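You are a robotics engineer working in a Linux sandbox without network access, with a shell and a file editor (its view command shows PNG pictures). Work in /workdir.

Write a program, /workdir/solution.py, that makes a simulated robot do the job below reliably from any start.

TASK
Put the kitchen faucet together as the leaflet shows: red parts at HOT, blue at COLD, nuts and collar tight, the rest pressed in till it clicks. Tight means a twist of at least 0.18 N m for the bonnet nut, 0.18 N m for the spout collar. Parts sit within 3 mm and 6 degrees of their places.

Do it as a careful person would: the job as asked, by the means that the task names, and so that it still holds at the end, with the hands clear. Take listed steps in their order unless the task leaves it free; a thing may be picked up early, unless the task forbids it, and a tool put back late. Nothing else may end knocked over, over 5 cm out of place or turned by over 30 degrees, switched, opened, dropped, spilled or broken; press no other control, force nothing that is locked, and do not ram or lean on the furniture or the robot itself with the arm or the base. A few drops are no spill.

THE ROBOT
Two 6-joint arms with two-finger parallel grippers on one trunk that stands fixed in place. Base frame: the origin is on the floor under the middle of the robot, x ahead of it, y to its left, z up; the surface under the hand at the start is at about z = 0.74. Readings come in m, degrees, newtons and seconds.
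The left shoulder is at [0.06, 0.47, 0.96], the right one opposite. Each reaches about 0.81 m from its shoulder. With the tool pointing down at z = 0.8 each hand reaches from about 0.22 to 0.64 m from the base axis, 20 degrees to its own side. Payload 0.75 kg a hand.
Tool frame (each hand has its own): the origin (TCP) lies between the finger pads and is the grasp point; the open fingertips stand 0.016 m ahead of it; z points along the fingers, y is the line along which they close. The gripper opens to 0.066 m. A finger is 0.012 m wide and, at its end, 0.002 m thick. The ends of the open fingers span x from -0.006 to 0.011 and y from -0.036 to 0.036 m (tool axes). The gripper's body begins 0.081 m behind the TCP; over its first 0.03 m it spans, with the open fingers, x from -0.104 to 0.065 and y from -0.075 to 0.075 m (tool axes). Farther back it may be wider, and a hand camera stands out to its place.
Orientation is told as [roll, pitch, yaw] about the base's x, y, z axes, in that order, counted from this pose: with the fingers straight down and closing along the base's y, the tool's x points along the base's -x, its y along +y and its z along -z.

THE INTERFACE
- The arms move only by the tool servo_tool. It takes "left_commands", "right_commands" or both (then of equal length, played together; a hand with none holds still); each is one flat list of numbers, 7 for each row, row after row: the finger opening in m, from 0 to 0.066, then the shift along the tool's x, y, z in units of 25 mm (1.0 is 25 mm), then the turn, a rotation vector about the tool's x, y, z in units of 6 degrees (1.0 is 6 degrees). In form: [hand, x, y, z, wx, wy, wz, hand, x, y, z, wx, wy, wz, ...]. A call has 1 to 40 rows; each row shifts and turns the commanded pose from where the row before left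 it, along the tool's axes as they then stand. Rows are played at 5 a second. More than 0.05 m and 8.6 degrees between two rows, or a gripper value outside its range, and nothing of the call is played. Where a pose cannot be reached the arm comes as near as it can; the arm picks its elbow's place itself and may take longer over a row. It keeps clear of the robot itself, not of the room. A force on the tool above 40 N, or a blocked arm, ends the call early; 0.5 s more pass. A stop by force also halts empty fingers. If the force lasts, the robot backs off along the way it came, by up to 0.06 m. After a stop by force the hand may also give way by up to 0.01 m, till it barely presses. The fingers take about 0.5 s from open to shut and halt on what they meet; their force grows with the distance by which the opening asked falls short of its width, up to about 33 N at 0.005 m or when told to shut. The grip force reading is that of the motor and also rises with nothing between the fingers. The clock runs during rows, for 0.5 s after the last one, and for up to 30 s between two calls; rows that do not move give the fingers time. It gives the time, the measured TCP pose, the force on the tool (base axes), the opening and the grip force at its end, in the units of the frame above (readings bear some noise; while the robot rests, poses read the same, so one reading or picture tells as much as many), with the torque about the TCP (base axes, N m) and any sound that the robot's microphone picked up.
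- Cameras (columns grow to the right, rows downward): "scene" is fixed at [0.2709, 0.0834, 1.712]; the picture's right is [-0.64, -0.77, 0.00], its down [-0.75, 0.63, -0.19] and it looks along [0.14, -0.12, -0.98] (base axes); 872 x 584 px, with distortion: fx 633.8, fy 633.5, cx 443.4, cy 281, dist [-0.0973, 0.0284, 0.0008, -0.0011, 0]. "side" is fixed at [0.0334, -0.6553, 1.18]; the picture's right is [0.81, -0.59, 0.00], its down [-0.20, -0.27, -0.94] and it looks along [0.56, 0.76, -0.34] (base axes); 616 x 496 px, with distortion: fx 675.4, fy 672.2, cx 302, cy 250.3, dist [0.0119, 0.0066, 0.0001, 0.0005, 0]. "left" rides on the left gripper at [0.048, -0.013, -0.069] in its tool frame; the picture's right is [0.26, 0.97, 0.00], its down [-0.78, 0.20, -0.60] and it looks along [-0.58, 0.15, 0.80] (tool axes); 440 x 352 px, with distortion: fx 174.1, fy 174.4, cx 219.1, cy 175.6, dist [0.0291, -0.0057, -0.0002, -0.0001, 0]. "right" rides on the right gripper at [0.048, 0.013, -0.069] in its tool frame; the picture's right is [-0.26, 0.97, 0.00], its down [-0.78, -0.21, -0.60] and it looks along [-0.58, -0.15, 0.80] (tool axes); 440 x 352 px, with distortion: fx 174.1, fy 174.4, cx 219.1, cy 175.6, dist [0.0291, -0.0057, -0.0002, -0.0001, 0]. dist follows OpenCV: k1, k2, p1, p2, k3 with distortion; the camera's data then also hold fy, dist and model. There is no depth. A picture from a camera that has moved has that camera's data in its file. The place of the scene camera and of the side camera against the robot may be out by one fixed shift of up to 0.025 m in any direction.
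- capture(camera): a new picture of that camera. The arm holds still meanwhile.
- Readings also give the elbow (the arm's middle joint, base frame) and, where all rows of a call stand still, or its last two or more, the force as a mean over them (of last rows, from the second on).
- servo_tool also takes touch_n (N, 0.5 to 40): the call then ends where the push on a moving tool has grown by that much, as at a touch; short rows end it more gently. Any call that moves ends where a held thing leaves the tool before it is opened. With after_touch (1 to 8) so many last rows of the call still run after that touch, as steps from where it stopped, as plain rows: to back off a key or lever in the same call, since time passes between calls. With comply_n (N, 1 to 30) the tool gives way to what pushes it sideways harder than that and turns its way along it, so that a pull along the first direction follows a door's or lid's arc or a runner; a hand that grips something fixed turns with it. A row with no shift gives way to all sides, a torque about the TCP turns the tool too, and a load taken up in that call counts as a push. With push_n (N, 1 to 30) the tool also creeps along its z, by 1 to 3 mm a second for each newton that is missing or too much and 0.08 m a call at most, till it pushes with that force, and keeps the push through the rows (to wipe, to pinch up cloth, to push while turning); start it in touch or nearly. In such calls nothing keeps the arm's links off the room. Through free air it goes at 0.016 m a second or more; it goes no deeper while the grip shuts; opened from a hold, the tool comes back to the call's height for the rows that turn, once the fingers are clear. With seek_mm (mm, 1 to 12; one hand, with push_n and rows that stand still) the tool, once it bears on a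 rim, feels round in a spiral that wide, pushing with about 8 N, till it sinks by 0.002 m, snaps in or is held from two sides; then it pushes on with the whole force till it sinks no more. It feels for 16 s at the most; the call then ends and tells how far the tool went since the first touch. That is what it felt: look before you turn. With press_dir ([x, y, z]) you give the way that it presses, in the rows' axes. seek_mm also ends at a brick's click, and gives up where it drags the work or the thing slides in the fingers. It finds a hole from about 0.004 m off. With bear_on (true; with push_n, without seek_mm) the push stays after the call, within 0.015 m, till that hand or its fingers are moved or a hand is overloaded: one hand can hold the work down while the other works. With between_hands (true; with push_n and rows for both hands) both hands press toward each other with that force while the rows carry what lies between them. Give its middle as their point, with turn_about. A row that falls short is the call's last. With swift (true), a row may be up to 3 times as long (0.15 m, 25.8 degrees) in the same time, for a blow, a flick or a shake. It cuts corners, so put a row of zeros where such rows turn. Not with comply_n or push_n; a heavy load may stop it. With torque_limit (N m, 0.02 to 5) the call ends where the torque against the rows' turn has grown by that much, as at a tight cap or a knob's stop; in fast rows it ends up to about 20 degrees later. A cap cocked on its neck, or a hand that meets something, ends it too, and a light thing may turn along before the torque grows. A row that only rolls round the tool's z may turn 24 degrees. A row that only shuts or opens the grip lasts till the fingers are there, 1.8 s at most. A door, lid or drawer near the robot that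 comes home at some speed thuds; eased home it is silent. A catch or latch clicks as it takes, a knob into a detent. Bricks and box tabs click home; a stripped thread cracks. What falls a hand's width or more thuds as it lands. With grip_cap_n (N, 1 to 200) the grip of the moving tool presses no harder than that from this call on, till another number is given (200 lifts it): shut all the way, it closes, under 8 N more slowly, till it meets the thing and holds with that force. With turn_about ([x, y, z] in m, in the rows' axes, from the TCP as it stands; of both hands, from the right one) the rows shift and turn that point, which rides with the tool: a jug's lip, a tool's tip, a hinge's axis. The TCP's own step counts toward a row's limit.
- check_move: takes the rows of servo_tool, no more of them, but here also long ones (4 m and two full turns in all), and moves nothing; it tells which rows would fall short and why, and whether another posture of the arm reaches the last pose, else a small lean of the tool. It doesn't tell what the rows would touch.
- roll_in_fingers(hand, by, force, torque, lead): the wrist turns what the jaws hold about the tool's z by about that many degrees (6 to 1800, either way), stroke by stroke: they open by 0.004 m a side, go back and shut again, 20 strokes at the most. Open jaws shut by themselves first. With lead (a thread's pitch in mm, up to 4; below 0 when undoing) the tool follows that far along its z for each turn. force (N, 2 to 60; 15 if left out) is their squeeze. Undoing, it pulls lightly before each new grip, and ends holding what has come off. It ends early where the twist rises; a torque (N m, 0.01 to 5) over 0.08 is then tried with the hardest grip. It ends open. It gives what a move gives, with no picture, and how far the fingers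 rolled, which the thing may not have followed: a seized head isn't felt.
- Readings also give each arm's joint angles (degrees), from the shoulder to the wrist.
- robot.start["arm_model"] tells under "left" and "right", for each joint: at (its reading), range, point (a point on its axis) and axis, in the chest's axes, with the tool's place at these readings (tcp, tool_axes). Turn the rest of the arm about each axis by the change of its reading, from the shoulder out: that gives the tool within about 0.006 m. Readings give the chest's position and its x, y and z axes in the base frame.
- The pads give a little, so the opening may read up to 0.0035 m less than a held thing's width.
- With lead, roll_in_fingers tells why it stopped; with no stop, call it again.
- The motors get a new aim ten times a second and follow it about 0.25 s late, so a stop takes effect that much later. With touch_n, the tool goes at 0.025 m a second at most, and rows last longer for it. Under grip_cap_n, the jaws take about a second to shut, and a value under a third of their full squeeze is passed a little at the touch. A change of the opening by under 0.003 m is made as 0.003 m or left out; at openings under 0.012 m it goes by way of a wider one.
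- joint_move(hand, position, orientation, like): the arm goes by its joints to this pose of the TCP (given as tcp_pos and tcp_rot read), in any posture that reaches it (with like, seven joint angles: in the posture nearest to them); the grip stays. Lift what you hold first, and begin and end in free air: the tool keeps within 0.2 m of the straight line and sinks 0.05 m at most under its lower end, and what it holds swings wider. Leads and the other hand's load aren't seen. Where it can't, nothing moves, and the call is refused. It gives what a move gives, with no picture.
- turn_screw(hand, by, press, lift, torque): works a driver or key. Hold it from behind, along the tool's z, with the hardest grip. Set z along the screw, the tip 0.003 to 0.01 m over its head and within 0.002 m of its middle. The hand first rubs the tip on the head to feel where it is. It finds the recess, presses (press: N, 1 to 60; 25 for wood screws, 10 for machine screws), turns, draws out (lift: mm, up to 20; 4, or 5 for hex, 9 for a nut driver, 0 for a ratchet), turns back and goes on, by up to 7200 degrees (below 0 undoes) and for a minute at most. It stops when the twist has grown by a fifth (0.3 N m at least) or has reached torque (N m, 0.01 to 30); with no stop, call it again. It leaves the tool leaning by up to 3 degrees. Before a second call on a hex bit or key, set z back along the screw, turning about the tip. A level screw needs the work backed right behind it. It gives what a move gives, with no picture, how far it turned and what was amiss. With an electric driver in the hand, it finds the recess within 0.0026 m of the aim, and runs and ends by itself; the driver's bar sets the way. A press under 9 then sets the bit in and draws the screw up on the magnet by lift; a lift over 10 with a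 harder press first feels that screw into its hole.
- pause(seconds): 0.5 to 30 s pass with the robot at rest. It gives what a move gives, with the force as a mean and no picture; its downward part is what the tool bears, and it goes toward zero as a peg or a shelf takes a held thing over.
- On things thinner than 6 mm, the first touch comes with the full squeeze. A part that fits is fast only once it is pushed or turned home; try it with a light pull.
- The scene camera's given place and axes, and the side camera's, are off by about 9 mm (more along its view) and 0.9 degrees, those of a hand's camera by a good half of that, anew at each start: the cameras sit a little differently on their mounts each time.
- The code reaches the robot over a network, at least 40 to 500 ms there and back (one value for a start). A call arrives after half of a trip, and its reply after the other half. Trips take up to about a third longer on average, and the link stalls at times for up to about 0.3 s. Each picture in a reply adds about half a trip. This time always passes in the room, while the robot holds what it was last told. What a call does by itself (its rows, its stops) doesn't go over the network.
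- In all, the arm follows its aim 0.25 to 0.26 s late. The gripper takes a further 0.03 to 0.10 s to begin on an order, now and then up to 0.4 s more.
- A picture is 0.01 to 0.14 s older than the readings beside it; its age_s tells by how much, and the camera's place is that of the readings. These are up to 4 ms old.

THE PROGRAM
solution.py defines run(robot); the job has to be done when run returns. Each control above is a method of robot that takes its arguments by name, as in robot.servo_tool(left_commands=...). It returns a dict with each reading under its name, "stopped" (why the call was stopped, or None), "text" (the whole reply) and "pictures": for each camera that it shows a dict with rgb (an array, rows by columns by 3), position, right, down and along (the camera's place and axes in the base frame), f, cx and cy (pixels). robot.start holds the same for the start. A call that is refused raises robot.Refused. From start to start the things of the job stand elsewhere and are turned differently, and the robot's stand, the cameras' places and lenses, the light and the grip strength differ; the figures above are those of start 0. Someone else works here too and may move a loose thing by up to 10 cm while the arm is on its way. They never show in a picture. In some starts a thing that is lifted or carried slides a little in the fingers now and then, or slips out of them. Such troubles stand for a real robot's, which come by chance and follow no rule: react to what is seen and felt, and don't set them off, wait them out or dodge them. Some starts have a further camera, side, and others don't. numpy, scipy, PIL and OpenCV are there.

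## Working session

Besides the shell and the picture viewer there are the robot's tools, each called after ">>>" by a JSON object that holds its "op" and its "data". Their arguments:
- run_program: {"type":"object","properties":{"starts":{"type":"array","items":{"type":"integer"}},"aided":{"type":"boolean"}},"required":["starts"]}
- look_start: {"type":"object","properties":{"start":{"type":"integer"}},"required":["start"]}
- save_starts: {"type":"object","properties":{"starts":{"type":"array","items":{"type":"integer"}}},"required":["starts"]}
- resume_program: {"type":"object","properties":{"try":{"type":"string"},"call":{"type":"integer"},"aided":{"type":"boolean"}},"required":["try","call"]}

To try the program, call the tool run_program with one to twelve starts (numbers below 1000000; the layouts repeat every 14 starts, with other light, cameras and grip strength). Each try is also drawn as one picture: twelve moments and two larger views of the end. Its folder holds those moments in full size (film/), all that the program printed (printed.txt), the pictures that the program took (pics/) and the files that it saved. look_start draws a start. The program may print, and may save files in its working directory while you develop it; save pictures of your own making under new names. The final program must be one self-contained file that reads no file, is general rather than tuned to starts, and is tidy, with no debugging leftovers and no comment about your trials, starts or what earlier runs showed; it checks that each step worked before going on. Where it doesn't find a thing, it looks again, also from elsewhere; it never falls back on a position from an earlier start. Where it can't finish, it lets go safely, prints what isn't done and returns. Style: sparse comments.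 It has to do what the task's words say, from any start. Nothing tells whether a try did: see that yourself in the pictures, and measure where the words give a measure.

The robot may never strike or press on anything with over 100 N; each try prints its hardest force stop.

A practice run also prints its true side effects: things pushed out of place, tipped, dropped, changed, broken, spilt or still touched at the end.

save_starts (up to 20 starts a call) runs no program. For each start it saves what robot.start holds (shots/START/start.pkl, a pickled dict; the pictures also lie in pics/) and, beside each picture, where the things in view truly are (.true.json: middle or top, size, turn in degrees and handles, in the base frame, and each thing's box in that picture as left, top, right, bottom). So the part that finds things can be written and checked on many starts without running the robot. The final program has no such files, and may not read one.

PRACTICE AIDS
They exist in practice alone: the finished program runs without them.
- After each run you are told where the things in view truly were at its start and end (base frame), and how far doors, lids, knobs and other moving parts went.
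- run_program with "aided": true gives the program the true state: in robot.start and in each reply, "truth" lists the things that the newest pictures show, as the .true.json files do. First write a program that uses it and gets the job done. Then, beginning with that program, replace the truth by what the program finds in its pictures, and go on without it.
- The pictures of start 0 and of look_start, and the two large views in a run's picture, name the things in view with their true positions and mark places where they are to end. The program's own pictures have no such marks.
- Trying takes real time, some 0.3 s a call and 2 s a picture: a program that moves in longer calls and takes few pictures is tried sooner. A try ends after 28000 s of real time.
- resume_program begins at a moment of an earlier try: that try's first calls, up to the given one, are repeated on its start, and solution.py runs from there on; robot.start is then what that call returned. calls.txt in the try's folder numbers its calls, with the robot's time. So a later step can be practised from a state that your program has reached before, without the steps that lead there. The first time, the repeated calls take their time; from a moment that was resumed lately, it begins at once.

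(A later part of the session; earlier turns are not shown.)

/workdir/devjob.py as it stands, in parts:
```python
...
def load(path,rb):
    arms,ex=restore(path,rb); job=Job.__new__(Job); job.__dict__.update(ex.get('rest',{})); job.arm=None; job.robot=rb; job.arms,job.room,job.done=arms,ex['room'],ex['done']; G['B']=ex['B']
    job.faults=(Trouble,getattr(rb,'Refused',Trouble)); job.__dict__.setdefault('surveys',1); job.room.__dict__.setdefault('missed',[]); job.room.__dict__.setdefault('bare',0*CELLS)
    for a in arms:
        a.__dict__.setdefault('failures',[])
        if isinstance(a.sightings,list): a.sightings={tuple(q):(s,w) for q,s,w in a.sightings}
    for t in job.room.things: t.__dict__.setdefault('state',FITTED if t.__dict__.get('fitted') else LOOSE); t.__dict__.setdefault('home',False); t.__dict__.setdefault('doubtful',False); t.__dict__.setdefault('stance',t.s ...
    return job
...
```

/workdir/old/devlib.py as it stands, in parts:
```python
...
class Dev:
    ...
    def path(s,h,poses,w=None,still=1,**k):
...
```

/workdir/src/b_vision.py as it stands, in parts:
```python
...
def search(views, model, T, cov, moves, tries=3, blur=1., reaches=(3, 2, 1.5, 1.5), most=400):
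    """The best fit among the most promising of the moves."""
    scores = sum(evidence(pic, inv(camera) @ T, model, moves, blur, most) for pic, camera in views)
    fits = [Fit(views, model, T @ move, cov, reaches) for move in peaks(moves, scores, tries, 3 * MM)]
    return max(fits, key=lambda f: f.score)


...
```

>>> {"op": "run_program", "data": {"starts": [320,321,322,323,324,325,326,327,328,329,330,331]}}

```text
start 320: the program ran to its end; ended at 2686 s after 1170 calls; force stops 0; side effects: none; picture: runs/064_start320/film.png
truly, at the start (base frame, m): red valve cartridge middle [0.406, 0.237, 0.772], turned -94.0 degrees; blue valve cartridge middle [0.461, 0.233, 0.772], turned -94.0 degrees; spout bushing middle [0.438, -0.242, 0.778], turned -85.0 degrees; bonnet nut middle [0.408, 0.13, 0.749], turned -92.0 degrees; bonnet nut middle [0.308, 0.009, 0.749], turned -58.0 degrees; cross handle middle [0.332, -0.085, 0.756], turned -102.0 degrees; cross handle middle [0.358, -0.189, 0.756], turned -73.0 degrees; red index button middle [0.511, 0.229, 0.76], turned -94.0 degrees; blue index button middle [0.556, 0.226, 0.76], turned -94.0 degrees; spout collar middle [0.409, -0.024, 0.752], turned -101.0 degrees; gooseneck spout middle [0.529, -0.2, 0.852], turned -85.0 degrees; spout board middle [0.512, -0.219, 0.762], turned -85.0 degrees; cartridge board middle [0.478, 0.232, 0.749], turned -94.0 degrees; faucet leaflet middle [0.727, 0.092, 0.873], turned -85.0 degrees
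truly, at the end (base frame, m): red valve cartridge middle [0.51, 0.101, 0.838], turned -93.0 degrees; blue valve cartridge middle [0.51, -0.102, 0.838], turned -171.0 degrees; spout bushing middle [0.51, 0.0, 0.829], turned -120.0 degrees; bonnet nut middle [0.51, 0.101, 0.834], turned -116.0 degrees; bonnet nut middle [0.51, -0.102, 0.834], turned -128.0 degrees; cross handle middle [0.332, -0.085, 0.756], turned -102.0 degrees; cross handle middle [0.358, -0.189, 0.756], turned -73.0 degrees; red index button middle [0.508, 0.231, 0.76], turned -94.0 degrees; blue index button middle [0.205, 0.06, 0.054], turned -122.0 degrees; spout collar middle [0.51, 0.0, 0.837], turned -137.0 degrees; gooseneck spout middle [0.528, -0.2, 0.852], turned -85.0 degrees; cartridge board middle [0.476, 0.234, 0.749], turned -94.0 degrees; spout board middle [0.511, -0.219, 0.762], turned -85.0 degrees
bonnet nut: stopped in row 5 (left hand): the held thing left the tool; the commanded pose is now the measured one
spout: stopped in row 9 (left hand): the held thing left the tool; the commanded pose is now the measured one
spout: the blue button isn't in its place
spout: the blue button isn't in its place
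spout: the blue button isn't in its place
spout: the blue button isn't in its place
spout: the blue button isn't in its place
spout: the blue button isn't in its place
spout: the blue button isn't in its place
spout: the blue button isn't in its place
spout: the blue button isn't in its place
spout: given up
Not fitted: spout, cross handle, cross handle, red button, blue button

start 321: the program ran to its end; ended at 1609 s after 904 calls; force stops 0; side effects: none; picture: runs/064_start321/film.png
truly, at the start (base frame, m): red valve cartridge middle [0.351, 0.281, 0.772], turned -91.0 degrees; blue valve cartridge middle [0.406, 0.28, 0.772], turned -91.0 degrees; spout bushing middle [0.453, -0.275, 0.778], turned -79.0 degrees; bonnet nut middle [0.394, 0.17, 0.749], turned -111.0 degrees; bonnet nut middle [0.417, 0.021, 0.749], turned -85.0 degrees; cross handle middle [0.396, -0.088, 0.756], turned -85.0 degrees; cross handle middle [0.371, -0.169, 0.756], turned -102.0 degrees; red index button middle [0.456, 0.279, 0.76], turned -91.0 degrees; blue index button middle [0.501, 0.278, 0.76], turned -91.0 degrees; spout collar middle [0.332, 0.036, 0.752], turned -81.0 degrees; gooseneck spout middle [0.54, -0.224, 0.852], turned -79.0 degrees; cartridge board middle [0.424, 0.28, 0.749], turned -91.0 degrees; spout board middle [0.525, -0.246, 0.762], turned -79.0 degrees
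truly, at the end (base frame, m): red valve cartridge middle [0.51, 0.102, 0.838], turned -105.0 degrees; blue valve cartridge middle [0.51, -0.102, 0.838], turned -136.0 degrees; spout bushing middle [0.51, 0.0, 0.829], turned -29.0 degrees; bonnet nut middle [0.51, 0.102, 0.834], turned -113.0 degrees; bonnet nut middle [0.51, -0.102, 0.834], turned -66.0 degrees; cross handle middle [0.51, 0.102, 0.866], turned 1.0 degrees; cross handle middle [0.51, -0.102, 0.866], turned -93.0 degrees; red index button middle [0.51, 0.102, 0.885], turned -105.0 degrees; blue index button middle [0.51, -0.102, 0.885], turned 180.0 degrees; spout collar middle [0.51, 0.0, 0.837], turned -121.0 degrees; gooseneck spout middle [0.455, -0.001, 0.918], turned -89.0 degrees; cartridge board middle [0.423, 0.279, 0.749], turned -91.0 degrees; spout board middle [0.525, -0.246, 0.762], turned -79.0 degrees
spout collar: the spout collar isn't in its place
spout collar: stopped in row 4 (left hand): the held thing left the tool; the commanded pose is now the measured one
The faucet is together.

start 322: the program ran to its end; ended at 1592 s after 947 calls; force stops 1, the hardest at 40 N; side effects: none; picture: runs/064_start322/film.png
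truly, at the start (base frame, m): red valve cartridge middle [0.429, 0.197, 0.772], turned -62.0 degrees; blue valve cartridge middle [0.478, 0.223, 0.772], turned -62.0 degrees; spout bushing middle [0.423, -0.247, 0.778], turned -91.0 degrees; bonnet nut middle [0.29, 0.197, 0.749], turned -89.0 degrees; bonnet nut middle [0.347, 0.052, 0.749], turned -88.0 degrees; cross handle middle [0.415, 0.003, 0.756], turned -98.0 degrees; cross handle middle [0.362, -0.123, 0.756], turned -56.0 degrees; red index button middle [0.522, 0.247, 0.76], turned -62.0 degrees; blue index button middle [0.562, 0.268, 0.76], turned -62.0 degrees; spout collar middle [0.289, -0.029, 0.752], turned -75.0 degrees; gooseneck spout middle [0.518, -0.215, 0.852], turned -91.0 degrees; cartridge board middle [0.493, 0.231, 0.749], turned -62.0 degrees; spout board middle [0.499, -0.233, 0.762], turned -91.0 degrees
truly, at the end (base frame, m): red valve cartridge middle [0.51, 0.102, 0.838], turned -76.0 degrees; blue valve cartridge middle [0.51, -0.102, 0.838], turned -135.0 degrees; spout bushing middle [0.51, 0.0, 0.829], turned -121.0 degrees; bonnet nut middle [0.51, 0.101, 0.834], turned -92.0 degrees; bonnet nut middle [0.51, -0.102, 0.834], turned -152.0 degrees; cross handle middle [0.51, 0.101, 0.866], turned -1.0 degrees; cross handle middle [0.51, -0.102, 0.866], turned -91.0 degrees; red index button middle [0.51, 0.101, 0.885], turned -91.0 degrees; blue index button middle [0.51, -0.102, 0.885], turned -150.0 degrees; spout collar middle [0.51, 0.0, 0.837], turned -43.0 degrees; gooseneck spout middle [0.455, 0.0, 0.918], turned -90.0 degrees; spout board middle [0.5, -0.233, 0.762], turned -92.0 degrees; cartridge board middle [0.492, 0.234, 0.749], turned -61.0 degrees
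The faucet is together.

start 323: the program ran to its end; ended at 1349 s after 825 calls; force stops 0; side effects: none; picture: runs/064_start323/film.png
truly, at the start (base frame, m): red valve cartridge middle [0.406, 0.26, 0.772], turned -98.0 degrees; blue valve cartridge middle [0.46, 0.252, 0.772], turned -98.0 degrees; spout bushing middle [0.406, -0.261, 0.778], turned -86.0 degrees; bonnet nut middle [0.423, 0.142, 0.749], turned -104.0 degrees; bonnet nut middle [0.35, 0.131, 0.749], turned -80.0 degrees; cross handle middle [0.34, -0.067, 0.756], turned -70.0 degrees; cross handle middle [0.332, -0.157, 0.756], turned -89.0 degrees; red index button middle [0.51, 0.245, 0.76], turned -98.0 degrees; blue index button middle [0.554, 0.239, 0.76], turned -98.0 degrees; spout collar middle [0.331, 0.022, 0.752], turned -85.0 degrees; gooseneck spout middle [0.498, -0.221, 0.852], turned -86.0 degrees; cartridge board middle [0.477, 0.25, 0.749], turned -98.0 degrees; spout board middle [0.48, -0.24, 0.762], turned -86.0 degrees
truly, at the end (base frame, m): red valve cartridge middle [0.51, 0.102, 0.838], turned -106.0 degrees; blue valve cartridge middle [0.51, -0.102, 0.838], turned 180.0 degrees; spout bushing middle [0.51, 0.0, 0.829], turned -29.0 degrees; bonnet nut middle [0.51, 0.102, 0.834], turned -140.0 degrees; bonnet nut middle [0.51, -0.102, 0.834], turned -127.0 degrees; cross handle middle [0.51, 0.102, 0.866], turned -90.0 degrees; cross handle middle [0.51, -0.102, 0.866], turned -90.0 degrees; red index button middle [0.51, 0.102, 0.885], turned -120.0 degrees; blue index button middle [0.51, -0.102, 0.885], turned -120.0 degrees; spout collar middle [0.51, 0.0, 0.837], turned -101.0 degrees; gooseneck spout middle [0.455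, 0.0, 0.918], turned -90.0 degrees; spout board middle [0.482, -0.241, 0.762], turned -87.0 degrees; cartridge board middle [0.477, 0.25, 0.749], turned -98.0 degrees
The faucet is together.

start 324: the program ran to its end; ended at 1925 s after 1018 calls; force stops 0; side effects: none; picture: runs/064_start324/film.png
truly, at the start (base frame, m): red valve cartridge middle [0.419, 0.249, 0.772], turned -89.0 degrees; blue valve cartridge middle [0.474, 0.25, 0.772], turned -89.0 degrees; spout bushing middle [0.426, -0.229, 0.778], turned -97.0 degrees; bonnet nut middle [0.338, 0.261, 0.749], turned -81.0 degrees; bonnet nut middle [0.293, 0.109, 0.749], turned -53.0 degrees; cross handle middle [0.384, -0.084, 0.756], turned -115.0 degrees; cross handle middle [0.343, -0.204, 0.756], turned -58.0 degrees; red index button middle [0.524, 0.251, 0.76], turned -89.0 degrees; blue index button middle [0.569, 0.252, 0.76], turned -89.0 degrees; spout collar middle [0.319, 0.038, 0.752], turned -105.0 degrees; gooseneck spout middle [0.524, -0.207, 0.852], turned -97.0 degrees; spout board middle [0.504, -0.223, 0.762], turned -97.0 degrees; cartridge board middle [0.492, 0.251, 0.749], turned -89.0 degrees; faucet leaflet middle [0.744, 0.086, 0.873], turned -98.0 degrees
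truly, at the end (base frame, m): red valve cartridge middle [0.51, 0.102, 0.838], turned -82.0 degrees; spout bushing middle [0.51, 0.0, 0.829], turned -122.0 degrees; bonnet nut middle [0.51, 0.102, 0.834], turned -101.0 degrees; bonnet nut middle [0.51, -0.102, 0.834], turned -115.0 degrees; cross handle middle [0.51, 0.102, 0.866], turned -1.0 degrees; cross handle middle [0.51, -0.102, 0.866], turned -91.0 degrees; red index button middle [0.51, 0.102, 0.885], turned -120.0 degrees; blue index button middle [0.51, -0.102, 0.885], turned -180.0 degrees; spout collar middle [0.51, 0.0, 0.837], turned -90.0 degrees; gooseneck spout middle [0.455, 0.0, 0.918], turned -90.0 degrees; spout board middle [0.499, -0.225, 0.762], turned -99.0 degrees; cartridge board middle [0.492, 0.251, 0.749], turned -89.0 degrees
The faucet is together.

start 325: the program ran to its end; ended at 1424 s after 884 calls; force stops 0; side effects: none; picture: runs/064_start325/film.png
truly, at the start (base frame, m): red valve cartridge middle [0.41, 0.219, 0.772], turned -72.0 degrees; blue valve cartridge middle [0.462, 0.237, 0.772], turned -72.0 degrees; spout bushing middle [0.404, -0.241, 0.778], turned -82.0 degrees; bonnet nut middle [0.325, 0.196, 0.749], turned -73.0 degrees; bonnet nut middle [0.409, 0.023, 0.749], turned -86.0 degrees; cross handle middle [0.304, -0.079, 0.756], turned -53.0 degrees; cross handle middle [0.314, -0.226, 0.756], turned -61.0 degrees; red index button middle [0.509, 0.252, 0.76], turned -72.0 degrees; blue index button middle [0.552, 0.266, 0.76], turned -72.0 degrees; spout collar middle [0.419, 0.088, 0.752], turned -67.0 degrees; gooseneck spout middle [0.493, -0.195, 0.852], turned -82.0 degrees; cartridge board middle [0.478,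 0.242, 0.749], turned -72.0 degrees; spout board middle [0.477, -0.215, 0.762], turned -82.0 degrees; faucet leaflet middle [0.749, 0.038, 0.873], turned -78.0 degrees
truly, at the end (base frame, m): red valve cartridge middle [0.51, 0.102, 0.838], turned -90.0 degrees; blue valve cartridge middle [0.51, -0.102, 0.838], turned 180.0 degrees; spout bushing middle [0.51, 0.0, 0.829], turned -120.0 degrees; bonnet nut middle [0.51, 0.101, 0.834], turned -76.0 degrees; bonnet nut middle [0.51, -0.102, 0.834], turned -148.0 degrees; cross handle middle [0.51, 0.101, 0.866], turned 3.0 degrees; cross handle middle [0.51, -0.102, 0.866], turned -89.0 degrees; red index button middle [0.51, 0.101, 0.885], turned -89.0 degrees; blue index button middle [0.51, -0.102, 0.885], turned -105.0 degrees; spout collar middle [0.51, 0.0, 0.837], turned -112.0 degrees; gooseneck spout middle [0.455, 0.0, 0.918], turned -90.0 degrees; spout board middle [0.473, -0.218, 0.762], turned -83.0 degrees; cartridge board middle [0.479, 0.243, 0.749], turned -72.0 degrees
The faucet is together.

start 326: the program ran to its end; ended at 1432 s after 813 calls; force stops 1, the hardest at 40 N; side effects: none; picture: runs/064_start326/film.png
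truly, at the start (base frame, m): red valve cartridge middle [0.427, 0.263, 0.772], turned -92.0 degrees; blue valve cartridge middle [0.482, 0.261, 0.772], turned -92.0 degrees; spout bushing middle [0.4, -0.285, 0.778], turned -77.0 degrees; bonnet nut middle [0.355, 0.243, 0.749], turned -87.0 degrees; bonnet nut middle [0.275, 0.026, 0.749], turned -88.0 degrees; cross handle middle [0.384, -0.053, 0.756], turned -113.0 degrees; cross handle middle [0.319, -0.234, 0.756], turned -56.0 degrees; red index button middle [0.532, 0.259, 0.76], turned -92.0 degrees; blue index button middle [0.576, 0.257, 0.76], turned -92.0 degrees; spout collar middle [0.421, 0.155, 0.752], turned -89.0 degrees; gooseneck spout middle [0.485, -0.231, 0.852], turned -77.0 degrees; cartridge board middle [0.499, 0.26, 0.749], turned -92.0 degrees; spout board middle [0.471, -0.253, 0.762], turned -77.0 degrees
truly, at the end (base frame, m): red valve cartridge middle [0.51, 0.101, 0.838], turned -98.0 degrees; blue valve cartridge middle [0.51, -0.102, 0.838], turned -166.0 degrees; spout bushing middle [0.51, 0.0, 0.829], turned -135.0 degrees; bonnet nut middle [0.51, 0.101, 0.834], turned -117.0 degrees; bonnet nut middle [0.51, -0.102, 0.834], turned -114.0 degrees; cross handle middle [0.51, 0.101, 0.866], turned -177.0 degrees; cross handle middle [0.51, -0.102, 0.866], turned -87.0 degrees; red index button middle [0.51, 0.101, 0.885], turned -120.0 degrees; blue index button middle [0.51, -0.102, 0.885], turned -150.0 degrees; spout collar middle [0.51, 0.0, 0.837], turned -116.0 degrees; gooseneck spout middle [0.455, 0.0, 0.918], turned -90.0 degrees; spout board middle [0.467, -0.254, 0.762], turned -79.0 degrees; cartridge board middle [0.496, 0.26, 0.749], turned -92.0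 degrees
The faucet is together.

start 327: the program ran to its end; ended at 1938 s after 955 calls; force stops 0; side effects: none; picture: runs/064_start327/film.png
truly, at the start (base frame, m): red valve cartridge middle [0.399, 0.231, 0.772], turned -84.0 degrees; blue valve cartridge middle [0.453, 0.236, 0.772], turned -84.0 degrees; spout bushing middle [0.397, -0.25, 0.778], turned -88.0 degrees; bonnet nut middle [0.309, 0.246, 0.749], turned -77.0 degrees; bonnet nut middle [0.314, 0.146, 0.749], turned -72.0 degrees; cross handle middle [0.413, 0.045, 0.756], turned -101.0 degrees; cross handle middle [0.358, -0.063, 0.756], turned -107.0 degrees; red index button middle [0.503, 0.241, 0.76], turned -84.0 degrees; blue index button middle [0.548, 0.246, 0.76], turned -84.0 degrees; spout collar middle [0.331, 0.059, 0.752], turned -89.0 degrees; gooseneck spout middle [0.49, -0.212, 0.852], turned -88.0 degrees; spout board middle [0.473, -0.231, 0.762], turned -88.0 degrees; cartridge board middle [0.471, 0.238, 0.749], turned -84.0 degrees
truly, at the end (base frame, m): red valve cartridge middle [0.51, 0.102, 0.838], turned -90.0 degrees; blue valve cartridge middle [0.51, -0.102, 0.838], turned 165.0 degrees; spout bushing middle [0.51, 0.0, 0.829], turned -29.0 degrees; bonnet nut middle [0.51, 0.102, 0.834], turned -71.0 degrees; bonnet nut middle [0.51, -0.102, 0.834], turned -148.0 degrees; cross handle middle [0.51, 0.102, 0.866], turned -2.0 degrees; cross handle middle [0.51, -0.102, 0.866], turned 179.0 degrees; red index button middle [0.51, 0.102, 0.885], turned -103.0 degrees; blue index button middle [0.51, -0.102, 0.885], turned -120.0 degrees; spout collar middle [0.51, 0.0, 0.837], turned -116.0 degrees; gooseneck spout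 middle [0.455, 0.0, 0.918], turned -90.0 degrees; spout board middle [0.468, -0.232, 0.762], turned -88.0 degrees; cartridge board middle [0.469, 0.238, 0.749], turned -84.0 degrees
spout collar: the spout collar isn't in its place
The faucet is together.

start 328: the program ran to its end; ended at 1529 s after 915 calls; force stops 0; side effects: none; picture: runs/064_start328/film.png
truly, at the start (base frame, m): red valve cartridge middle [0.424, 0.25, 0.772], turned -96.0 degrees; blue valve cartridge middle [0.479, 0.244, 0.772], turned -96.0 degrees; spout bushing middle [0.451, -0.301, 0.778], turned -69.0 degrees; bonnet nut middle [0.43, 0.135, 0.749], turned -101.0 degrees; bonnet nut middle [0.29, 0.086, 0.749], turned -59.0 degrees; cross handle middle [0.371, -0.064, 0.756], turned -94.0 degrees; cross handle middle [0.338, -0.18, 0.756], turned -34.0 degrees; red index button middle [0.529, 0.238, 0.76], turned -96.0 degrees; blue index button middle [0.574, 0.234, 0.76], turned -96.0 degrees; spout collar middle [0.41, 0.062, 0.752], turned -65.0 degrees; gooseneck spout middle [0.528, -0.236, 0.852], turned -69.0 degrees; spout board middle [0.517, -0.259, 0.762], turned -69.0 degrees; cartridge board middle [0.496, 0.242, 0.749], turned -96.0 degrees
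truly, at the end (base frame, m): red valve cartridge middle [0.51, 0.102, 0.838], turned -106.0 degrees; blue valve cartridge middle [0.51, -0.102, 0.838], turned -150.0 degrees; spout bushing middle [0.51, 0.0, 0.829], turned -116.0 degrees; bonnet nut middle [0.51, 0.102, 0.834], turned -180.0 degrees; bonnet nut middle [0.51, -0.102, 0.834], turned -130.0 degrees; cross handle middle [0.51, 0.102, 0.866], turned -91.0 degrees; cross handle middle [0.51, -0.102, 0.866], turned -1.0 degrees; red index button middle [0.51, 0.102, 0.885], turned -120.0 degrees; blue index button middle [0.51, -0.102, 0.885], turned -134.0 degrees; spout collar middle [0.51, 0.0, 0.837], turned -73.0 degrees; gooseneck spout middle [0.455, 0.0, 0.918], turned -90.0 degrees; spout board middle [0.51, -0.262, 0.762], turned -70.0 degrees; cartridge board middle [0.496, 0.243, 0.749], turned -96.0 degrees
bonnet nut: stopped in row 6 (right hand): the held thing left the tool; the commanded pose is now the measured one
The faucet is together.

start 329: the program ran to its end; ended at 2154 s after 1023 calls; force stops 0; side effects: none; picture: runs/064_start329/film.png
truly, at the start (base frame, m): red valve cartridge middle [0.416, 0.275, 0.772], turned -102.0 degrees; blue valve cartridge middle [0.47, 0.264, 0.772], turned -102.0 degrees; spout bushing middle [0.399, -0.24, 0.778], turned -97.0 degrees; bonnet nut middle [0.396, 0.153, 0.749], turned -125.0 degrees; bonnet nut middle [0.39, 0.073, 0.749], turned -67.0 degrees; cross handle middle [0.378, -0.045, 0.756], turned -78.0 degrees; cross handle middle [0.307, -0.147, 0.756], turned -65.0 degrees; red index button middle [0.519, 0.254, 0.76], turned -102.0 degrees; blue index button middle [0.563, 0.244, 0.76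], turned -102.0 degrees; spout collar middle [0.297, -0.029, 0.752], turned -119.0 degrees; gooseneck spout middle [0.497, -0.218, 0.852], turned -97.0 degrees; spout board middle [0.477, -0.234, 0.762], turned -97.0 degrees; cartridge board middle [0.487, 0.26, 0.749], turned -102.0 degrees
truly, at the end (base frame, m): red valve cartridge middle [0.51, 0.101, 0.838], turned -105.0 degrees; blue valve cartridge middle [0.509, -0.102, 0.838], turned 169.0 degrees; spout bushing middle [0.51, 0.0, 0.829], turned -57.0 degrees; bonnet nut middle [0.51, -0.102, 0.834], turned 127.0 degrees; bonnet nut middle [0.51, 0.101, 0.834], turned -56.0 degrees; cross handle middle [0.51, 0.101, 0.866], turned -87.0 degrees; cross handle middle [0.51, -0.102, 0.866], turned -89.0 degrees; red index button middle [0.51, 0.101, 0.885], turned -105.0 degrees; blue index button middle [0.51, -0.102, 0.885], turned 176.0 degrees; spout collar middle [0.51, 0.0, 0.837], turned -122.0 degrees; gooseneck spout middle [0.455, -0.001, 0.918], turned -89.0 degrees; spout board middle [0.474, -0.236, 0.762], turned -98.0 degrees; cartridge board middle [0.485, 0.26, 0.749], turned -102.0 degrees
blue cartridge: stopped in row 8 (left hand): the held thing left the tool; the commanded pose is now the measured one
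cross handle: stopped in row 5 (left hand): the held thing left the tool; the commanded pose is now the measured one
The faucet is together.

start 330: the program ran to its end; ended at 1516 s after 842 calls; force stops 0; side effects: none; picture: runs/064_start330/film.png
truly, at the start (base frame, m): red valve cartridge middle [0.415, 0.28, 0.772], turned -89.0 degrees; blue valve cartridge middle [0.47, 0.281, 0.772], turned -89.0 degrees; spout bushing middle [0.345, -0.274, 0.778], turned -92.0 degrees; bonnet nut middle [0.349, 0.188, 0.749], turned -97.0 degrees; bonnet nut middle [0.29, 0.046, 0.749], turned -72.0 degrees; cross handle middle [0.416, 0.013, 0.756], turned -73.0 degrees; cross handle middle [0.307, -0.061, 0.756], turned -65.0 degrees; red index button middle [0.52, 0.282, 0.76], turned -89.0 degrees; blue index button middle [0.565, 0.283, 0.76], turned -89.0 degrees; spout collar middle [0.395, 0.119, 0.752], turned -66.0 degrees; gooseneck spout middle [0.441, -0.243, 0.852], turned -92.0 degrees; cartridge board middle [0.487, 0.281, 0.749], turned -89.0 degrees; spout board middle [0.422, -0.26, 0.762], turned -92.0 degrees
truly, at the end (base frame, m): red valve cartridge middle [0.51, 0.102, 0.838], turned -102.0 degrees; blue valve cartridge middle [0.51, -0.102, 0.838], turned -90.0 degrees; spout bushing middle [0.51, 0.0, 0.829], turned -147.0 degrees; bonnet nut middle [0.51, 0.102, 0.834], turned -101.0 degrees; bonnet nut middle [0.51, -0.102, 0.834], turned -111.0 degrees; cross handle middle [0.51, 0.102, 0.866], turned -88.0 degrees; cross handle middle [0.51, -0.102, 0.866], turned -91.0 degrees; red index button middle [0.51, 0.102, 0.885], turned -135.0 degrees; blue index button middle [0.51, -0.102, 0.885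], turned -90.0 degrees; spout collar middle [0.51, 0.0, 0.837], turned -93.0 degrees; gooseneck spout middle [0.455, 0.0, 0.918], turned -90.0 degrees; spout board middle [0.419, -0.262, 0.762], turned -91.0 degrees; cartridge board middle [0.482, 0.281, 0.749], turned -88.0 degrees
The faucet is together.

start 331: the program ran to its end; ended at 1593 s after 930 calls; force stops 0; side effects: none; picture: runs/064_start331/film.png
truly, at the start (base frame, m): red valve cartridge middle [0.416, 0.257, 0.772], turned -92.0 degrees; blue valve cartridge middle [0.471, 0.255, 0.772], turned -92.0 degrees; spout bushing middle [0.4, -0.236, 0.778], turned -85.0 degrees; bonnet nut middle [0.427, 0.128, 0.749], turned -73.0 degrees; bonnet nut middle [0.337, 0.136, 0.749], turned -77.0 degrees; cross handle middle [0.342, -0.071, 0.756], turned -118.0 degrees; cross handle middle [0.3, -0.219, 0.756], turned -69.0 degrees; red index button middle [0.52, 0.252, 0.76], turned -92.0 degrees; blue index button middle [0.565, 0.25, 0.76], turned -92.0 degrees; spout collar middle [0.405, 0.016, 0.752], turned -69.0 degrees; gooseneck spout middle [0.491, -0.194, 0.852], turned -85.0 degrees; spout board middle [0.474, -0.213, 0.762], turned -85.0 degrees; cartridge board middle [0.488, 0.254, 0.749], turned -92.0 degrees
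truly, at the end (base frame, m): red valve cartridge middle [0.51, 0.102, 0.838], turned -103.0 degrees; blue valve cartridge middle [0.51, -0.102, 0.838], turned 165.0 degrees; spout bushing middle [0.51, 0.0, 0.829], turned -30.0 degrees; bonnet nut middle [0.51, -0.102, 0.834], turned 155.0 degrees; bonnet nut middle [0.51, 0.101, 0.834], turned -73.0 degrees; cross handle middle [0.51, 0.101, 0.866], turned 2.0 degrees; cross handle middle [0.51, -0.102, 0.866], turned -88.0 degrees; red index button middle [0.51, 0.101, 0.885], turned -120.0 degrees; blue index button middle [0.51, -0.102, 0.885], turned -90.0 degrees; spout collar middle [0.51, 0.0, 0.837], turned -85.0 degrees; gooseneck spout middle [0.455, 0.0, 0.918], turned -90.0 degrees; spout board middle [0.472, -0.215, 0.762], turned -86.0 degrees; cartridge board middle [0.485, 0.256, 0.749], turned -92.0 degrees
The faucet is together.
```

```bash
cd /workdir && ls runs/064_start324 runs/064_start324/film && python - <<'EOF'
import cv2,numpy as np,glob
ims=[]
for s in range(320,332):
    F=sorted(glob.glob(f'runs/064_start{s}/film/*'))
    im=cv2.imread(f'runs/064_start{s}/film.png'); h,w=im.shape[:2]
    c=im[600:,:640]; c=cv2.resize(c[120:380,100:560],None,fx=1,fy=1); cv2.putText(c,str(s),(5,20),0,.7,(0,255,0),2); ims.append(c)
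cv2.imwrite('v/a.png',np.vstack([np.hstack(ims[i:i+4]) for i in (0,4,8)]))
EOF
```

```text
runs/064_start324:
calls.txt
film
film.png
pics
printed.txt
solution.py

runs/064_start324/film:
00_0s.png
01_52s.png
02_149s.png
03_260s.png
04_412s.png
05_630s.png
06_957s.png
07_1178s.png
08_1448s.png
09_1597s.png
10_1628s.png
11_1925s.png
```

```bash
cd /workdir && python - <<'EOF'
import cv2,numpy as np,glob
ims=[]
for s in range(320,332):
    F=sorted(glob.glob(f'runs/064_start{s}/film/*'))
    im=cv2.imread(F[-1]); h,w=im.shape[:2]; im=cv2.resize(im,(872,584))
    c=im[150:500,180:660].copy(); c=(255*(c/255.)**.8).astype(np.uint8); cv2.putText(c,str(s),(5,20),0,.7,(0,255,0),2); ims.append(c)
cv2.imwrite('v/a.png',np.vstack([np.hstack(ims[i:i+4]) for i in (0,4,8)]))
EOF
```

```text
(no output)
```

View /workdir/v/a.png

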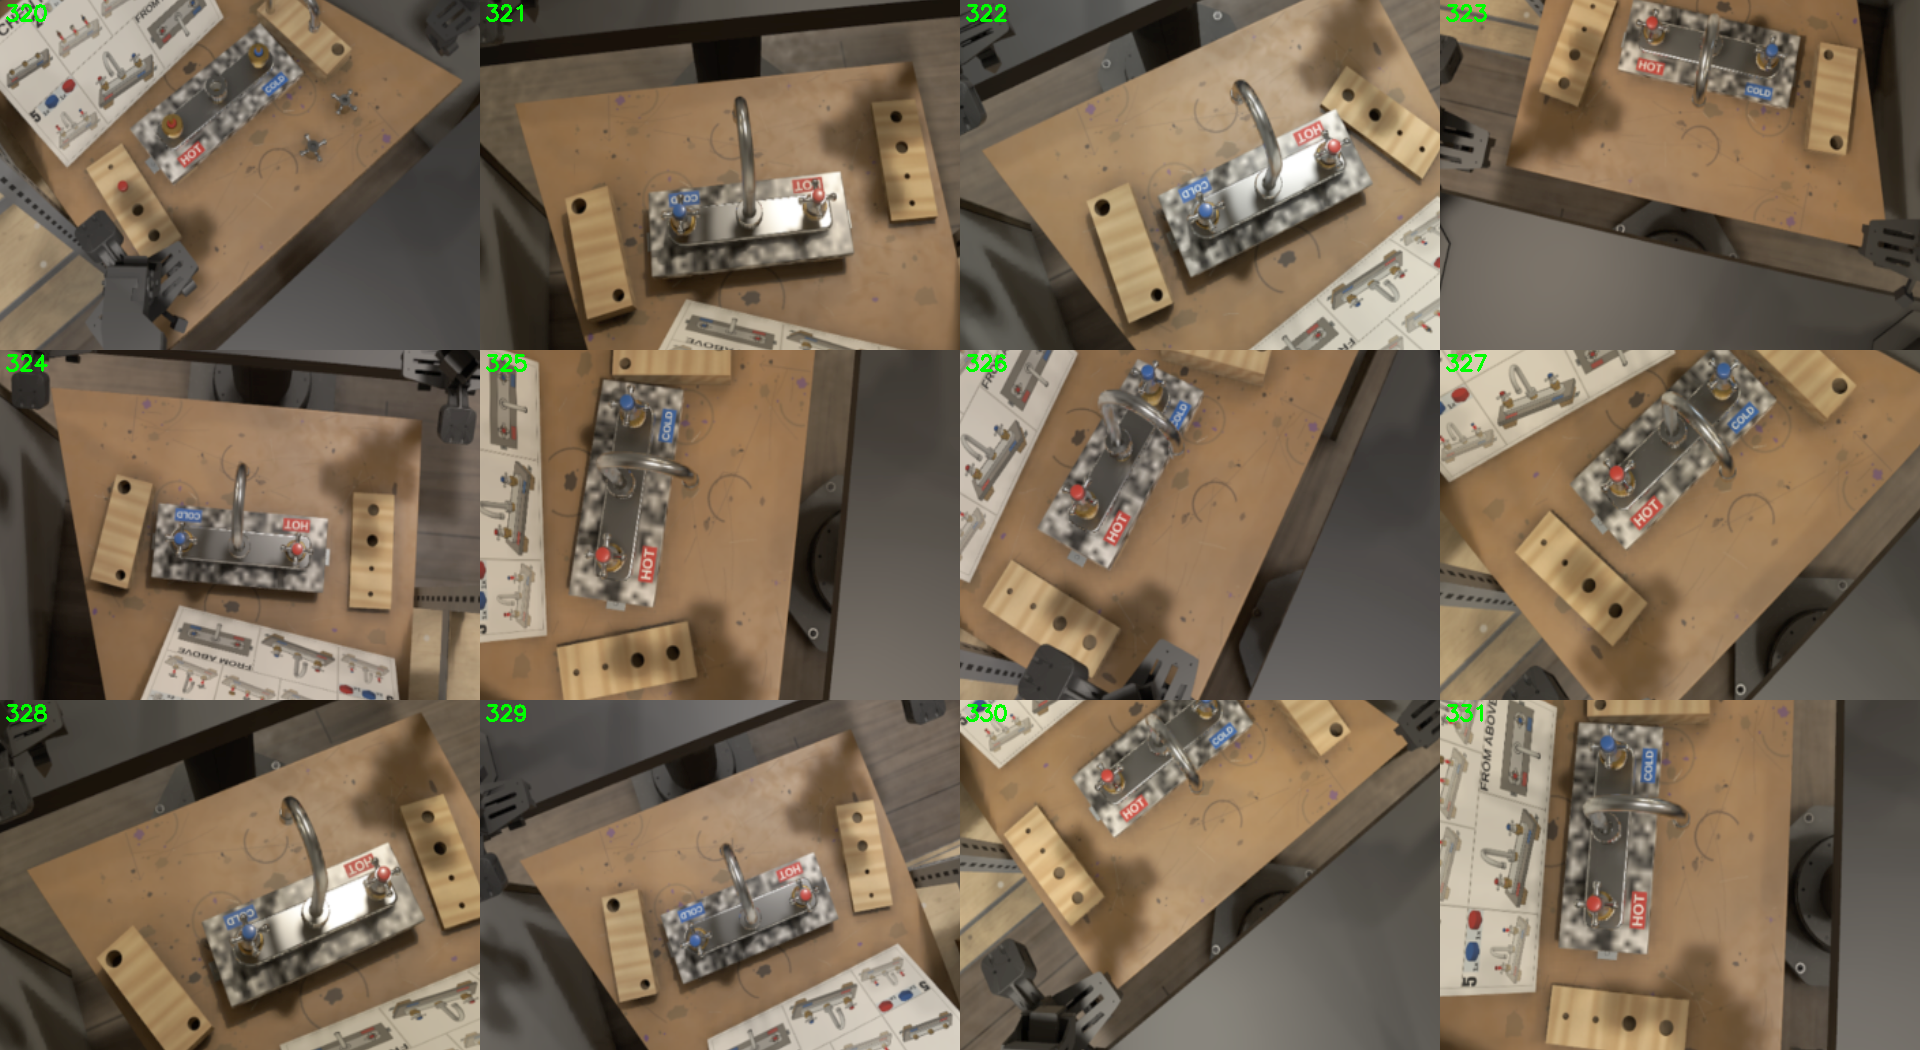

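```bash
cd /workdir && python - <<'EOF'
import json,glob,os,re
import numpy as np
for s in (320,321,322,326,328,329):
    C=[l.split() for l in open(f'runs/064_start{s}/calls.txt')]
    J=[int(c[0]) for c in C if c[-1]=='joint_move' and int(c[0])>4]
    print(s,'joint moves',[(j,C[j-1][1]) for j in J])
EOF
ls runs/064_start320/pics | head -5; cat runs/064_start320/pics/$(ls runs/064_start320/pics | grep json | sed -n 20p) | head -c 700
```

```text
320 joint moves [(352, '646.9'), (802, '1492.4')]
321 joint moves [(384, '712.0'), (813, '1467.1')]
322 joint moves [(65, '169.8'), (744, '1299.7'), (816, '1397.4'), (828, '1414.2'), (871, '1481.8')]
326 joint moves [(735, '1306.2'), (747, '1321.3'), (808, '1421.8')]
328 joint moves [(489, '809.4'), (774, '1337.5'), (824, '1400.8')]
329 joint moves [(117, '262.2'), (839, '1706.6'), (958, '2031.7')]
000_left.json
000_left.png
000_right.json
000_right.png
000_scene.json
{"position": [0.306, 0.0004, 0.9936], "right": [0.7095, 0.7047, -0.0012], "down": [0.5419, -0.5444, 0.6403], "along": [0.4506, -0.455, -0.7681], "f": 174.1, "cx": 219.1, "cy": 175.6, "fy": 174.4, "dist": [0.0291, -0.0057, -0.0002, -0.0001, 0], "model": "radial", "age_s": 0.021}
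```

```bash
cd /workdir && python - <<'EOF'
import json,glob,os,re
import numpy as np
def show(s,a,b):
    C=[l.split() for l in open(f'runs/064_start{s}/calls.txt')]
    caps=[int(c[0]) for c in C if c[-1]=='capture']
    F=sorted((f for f in glob.glob(f'runs/064_start{s}/pics/*.png') if not os.path.basename(f).startswith('000')),key=lambda f:int(os.path.basename(f).split('_')[0]))
    print(s,len(caps),len(F))
    m=dict(zip(caps,F)); out=[]
    for c in C[a-1:b]:
        n=int(c[0]); t=f'{n}:{c[1]}{c[-1][0]}'
        if n in m:
            j=m[n][:-3]+'json'
            t+='('+os.path.basename(m[n])[:-4]+(str(json.load(open(j))['position']) if os.path.exists(j) else '')+')'
        out.append(t)
    print(' '.join(out))
show(320,785,808); show(322,58,70); show(322,735,750); show(322,808,832); show(326,725,752)
EOF
```

```text
320 267 267
785:1468.0c(843_left[0.5129, 0.2499, 0.8717]) 786:1469.6s 787:1469.8c(845_left[0.5139, 0.25, 0.8632]) 788:1472.3s 789:1473.5s 790:1474.7s 791:1475.8s 792:1477.0s 793:1477.3c(851_left[0.5147, 0.2491, 0.8463]) 794:1478.7s 795:1479.9s 796:1482.4s 797:1483.8s 798:1485.5s 799:1487.4s 800:1487.7c(858_left[0.5137, 0.2494, 0.8887]) 801:1491.5s 802:1492.4j 803:1494.0s 804:1496.3s 805:1498.9s 806:1499.1c(864_left[0.3253, 0.1004, 1.1036]) 807:1503.7s 808:1503.9c(866_left[0.4451, 0.2279, 1.099])
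322 143 143
58:143.7c(073_right[0.4453, -0.0455, 0.9113]) 59:144.9s 60:145.9s 61:146.1c(077_right[0.4456, -0.0436, 0.9115]) 62:147.8s 63:148.9s 64:168.9s 65:169.8j 66:171.1s 67:172.3s 68:173.6s 69:174.8s 70:176.1s
322 143 143
735:1270.8s 736:1271.8s 737:1272.8s 738:1272.9c(792_right[0.4871, -0.0818, 0.9575]) 739:1273.2c(793_left[0.2321, 0.0822, 1.1327]) 740:1273.5c(794_scene[0.6211, -0.117, 1.691]) 741:1276.7s 742:1277.8s 743:1298.8s 744:1299.7j 745:1301.0s 746:1301.2c(800_right[0.4852, -0.0815, 0.9144]) 747:1301.4c(801_left[0.2318, 0.0813, 1.1326]) 748:1301.7c(802_scene[0.6211, -0.117, 1.691]) 749:1304.4s 750:1305.5s
322 143 143
808:1384.3s 809:1385.4s 810:1386.4s 811:1387.5s 812:1387.6c(866_left[0.4498, 0.1365, 0.9523]) 813:1389.3s 814:1390.3s 815:1396.6s 816:1397.4j 817:1398.9s 818:1400.3s 819:1401.8s 820:1403.2s 821:1404.7s 822:1406.2s 823:1407.6s 824:1409.3s 825:1410.7s 826:1412.2s 827:1413.4s 828:1414.2j 829:1415.5s 830:1417.5s 831:1417.6c(886_left[0.4504, 0.139, 0.9549]) 832:1419.3s
326 125 125
725:1290.0s 726:1290.2c(780_right[0.4509, -0.1425, 0.9698]) 727:1292.3s 728:1293.3s 729:1294.4s 730:1295.4s 731:1295.5c(785_right[0.4571, -0.1411, 0.9624]) 732:1297.4s 733:1298.5s 734:1305.3s 735:1306.2j 736:1307.6s 737:1308.9s 738:1310.2s 739:1311.4s 740:1312.7s 741:1313.9s 742:1315.2s 743:1316.5s 744:1317.7s 745:1318.9s 746:1320.4s 747:1321.3j 748:1323.4s 749:1325.4s 750:1325.5c(805_right[0.451, -0.1489, 0.9746]) 751:1332.8s 752:1336.8s
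```

```bash
cd /workdir && python - <<'EOF'
import glob,re,collections
S=collections.defaultdict(list)
for f in sorted(glob.glob('runs/0[3-6]*/out.txt')):
    step=None
    for l in open(f):
        m=re.search(r'STEP (\d+)',l)
        if m: step=int(m[1])
        m=re.search(r'(push|tamp) (\d+) .*F\[\S+ \S+ (\S+)\].*snap',l)
        if m and step and step>=6: S['spout' if step==6 else 'handle' if step<9 else 'button'].append((int(m[2]),m[1][0],f[5:8]+'_'+f.split('start')[1].split('/')[0]))
for k,v in S.items():
    print(k,len(v),sorted(collections.Counter((a,b) for a,b,c in v).items())); print('  high',[x for x in v if x[0]>=32])
EOF
grep -l "STOP" runs/04[3-4]*/out.txt runs/057*/out.txt | head -20;  grep -h "STOP" runs/04[3-4]*/out.txt runs/057*/out.txt | cut -c1-140 | head -20
```

```text
button 109 [((0, 'p'), 3), ((0, 't'), 4), ((4, 'p'), 32), ((4, 't'), 2), ((8, 'p'), 67), ((16, 'p'), 1)]
  high []
spout 70 [((12, 'p'), 4), ((16, 'p'), 13), ((20, 'p'), 15), ((24, 'p'), 15), ((28, 'p'), 15), ((32, 'p'), 8)]
  high [(32, 'p', '032_64'), (32, 'p', '032_70'), (32, 'p', '035_81'), (32, 'p', '039_91'), (32, 'p', '044_111'), (32, 'p', '044_120'), (32, 'p', '046_206'), (32, 'p', '063_303')]
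handle 126 [((0, 'p'), 2), ((4, 'p'), 2), ((8, 'p'), 5), ((12, 'p'), 4), ((16, 'p'), 27), ((20, 'p'), 23), ((24, 'p'), 23), ((28, 'p'), 20), ((32, 'p'), 13), ((36, 'p'), 7)]
  high [(32, 'p', '032_67'), (36, 'p', '032_70'), (32, 'p', '032_73'), (36, 'p', '035_77'), (32, 'p', '035_78'), (32, 'p', '035_81'), (36, 'p', '035_83'), (32, 'p', '039_87'), (32, 'p', '039_89'), (36, 'p', '039_90'), (36, 'p', '039_96'), (32, 'p', '043_100'), (32, 'p', '043_104'), (32, 'p', '043_106'), (36, 'p', '043_98'), (36, 'p', '043_99'), (32, 'p', '044_115'), (32, 'p', '044_119'), (32, 'p', '046_201'), (32, 'p', '050_204')]
runs/043_start100/out.txt
runs/043_start101/out.txt
runs/043_start104/out.txt
runs/043_start99/out.txt
runs/044_start118/out.txt
runs/044_start120/out.txt
runs/057_start305/out.txt
964 t1662    STOP stopped in row 17 (left hand): the arm was blocked (hand on something outside); the commanded pose is now the  
971 t1687    STOP stopped in row 5 (left hand): the arm was blocked (hand on something outside); the commanded pose is now the m 
200 t464    STOP stopped in row 10 (right hand): the held thing left the tool; the commanded pose is now the measured one 
715 t1402    STOP stopped in row 17 (left hand): the arm was blocked (hand on something outside); the commanded pose is now the  
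470 t826    STOP stopped in row 5 (right hand): the held thing left the tool; the commanded pose is now the measured one 
857 t1491    STOP stopped in row 3 (right hand): the force on the tool passed its limit at 40 N (the readings are from after the snap
736 t1340    STOP stopped in row 3 (left hand): the force on the tool passed its limit at 42 N (the readings are from after the  
625 t1112    STOP stopped in row 4 (right hand): the force on the tool passed its limit at 44 N (the readings are from after the 
```

```bash
cd /workdir && python - <<'EOF'
import json,glob,os,re
import numpy as np
def show(s,a,b):
    C=[l.split() for l in open(f'runs/064_start{s}/calls.txt')]
    caps=[int(c[0]) for c in C if c[-1]=='capture']
    F=sorted((f for f in glob.glob(f'runs/064_start{s}/pics/*.png') if not os.path.basename(f).startswith('000')),key=lambda f:int(os.path.basename(f).split('_')[0]))
    m=dict(zip(caps,F)); out=[]
    for c in C[a-1:b]:
        n=int(c[0]); t=f'{n}:{c[1]}{c[-1][0]}'
        if n in m:
            j=m[n][:-3]+'json'
            t+='('+os.path.basename(m[n])[:-4]+(str([round(x*1000) for x in json.load(open(j))['position']]) if os.path.exists(j) else '')+')'
        out.append(t)
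    print(s,' '.join(out))
show(322,826,875); show(326,745,785)
EOF
```

```text
322 826:1412.2s 827:1413.4s 828:1414.2j 829:1415.5s 830:1417.5s 831:1417.6c(886_left[450, 139, 955]) 832:1419.3s 833:1420.3s 834:1420.5c(889_left[455, 132, 963]) 835:1422.2s 836:1423.2s 837:1424.8s 838:1426.1s 839:1427.4s 840:1428.6s 841:1430.0s 842:1431.2s 843:1432.5s 844:1434.8s 845:1436.2s 846:1438.3s 847:1438.4c(902_left[450, 137, 973]) 848:1443.2s 849:1447.7s 850:1447.9c(905_right[336, -196, 858]) 851:1449.6s 852:1449.7c(907_right[335, -190, 839]) 853:1451.5s 854:1451.6c(909_right[336, -186, 825]) 855:1454.0s 856:1455.3s 857:1456.9s 858:1458.8s 859:1458.9c(914_right[338, -182, 864]) 860:1463.6s 861:1463.8c(916_right[453, -142, 966]) 862:1465.9s 863:1467.0s 864:1468.0s 865:1469.0s 866:1470.1s 867:1470.2c(922_right[455, -139, 953]) 868:1472.1s 869:1473.1s 870:1481.0s 871:1481.8j 872:1483.1s 873:1484.3s 874:1485.6s 875:1487.0s
326 745:1318.9s 746:1320.4s 747:1321.3j 748:1323.4s 749:1325.4s 750:1325.5c(805_right[451, -149, 975]) 751:1332.8s 752:1336.8s 753:1336.9c(808_left[452, 270, 855]) 754:1338.3s 755:1338.5c(810_left[452, 271, 842]) 756:1340.5s 757:1340.6c(812_left[458, 269, 827]) 758:1343.1s 759:1344.3s 760:1346.0s 761:1347.6s 762:1347.8c(817_left[461, 268, 867]) 763:1352.5s 764:1352.7c(819_left[453, 140, 973]) 765:1354.7s 766:1355.7s 767:1356.8s 768:1357.8s 769:1358.0c(824_left[454, 141, 960]) 770:1359.4s 771:1360.7s 772:1361.9s 773:1363.4s 774:1364.4s 775:1365.9s 776:1368.0s 777:1368.1c(832_left[448, 148, 981]) 778:1376.0s 779:1381.9s 780:1382.1c(835_right[333, -135, 842]) 781:1383.5s 782:1383.7c(837_right[331, -128, 830]) 783:1385.7s 784:1385.8c(840_right[333, -123, 815]) 785:1388.8s
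```

```bash
cd /workdir && cmp solution.py old/solution_064.py && echo same && wc -l src/* solution.py && diff -r src old/src_064 && echo srcsame; ls
```

```text
same
    97 src/a_geom.py
   232 src/b_vision.py
   313 src/c_models.py
   327 src/d_arm.py
   345 src/e_room.py
   746 src/f_job.py
  2060 solution.py
  4120 total
srcsame
H303.pkl
__pycache__
aer.pkl
axes006.pkl
build.sh
cams010.pkl
case.txt
dev.py
devjob.py
e1.py
e2.py
e3.py
e4.py
e5.py
e6.py
ed.py
exp.py
fr.pkl
lg.py
lib.py
mont.py
o.sh
o1.txt
o2.txt
old
pics
plot.py
prep.py
probeA.pkl
runs
sh.py
shots
solution.py
spouts.pkl
src
start0
stub.sh
t100.py
t101.py
t102.py
t103.py
t104.py
t105.py
t106.py
t107.py
t108.py
t109.py
t110.py
t111.py
t112.py
t113.py
t114.py
t115.py
t116.py
t117.py
t118.py
t119.py
t120.py
t121.py
t122.py
t123.py
t124.py
t125.py
t126.py
t127.py
t128.py
t31.py
t32.py
t33.py
t34.py
t35.py
t36.py
t37.py
t38.py
t40.py
t41.py
t42.py
t43.py
t44.py
t45.py
t46.py
t47.py
t48.py
t49.py
t50.py
t51.py
t52.py
t53.py
t54.py
t55.py
t56.py
t57.py
t58.py
t59.py
t60.py
t61.py
t62.py
t63.py
t64.py
t65.py
t66.py
t67.py
t68.py
t69.py
t70.py
t71.py
t72.py
t73.py
t74.py
t75.py
t76.py
t77.py
t78.py
t79.py
t80.py
t81.py
t82.py
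t83.py
t84.py
t85.py
t86.py
t87.py
t88.py
t89.py
t90.py
t91.py
t92.py
t93.py
t94.py
t95.py
t96.py
t97.py
t98.py
t99.py
tev.py
util.py
v
```

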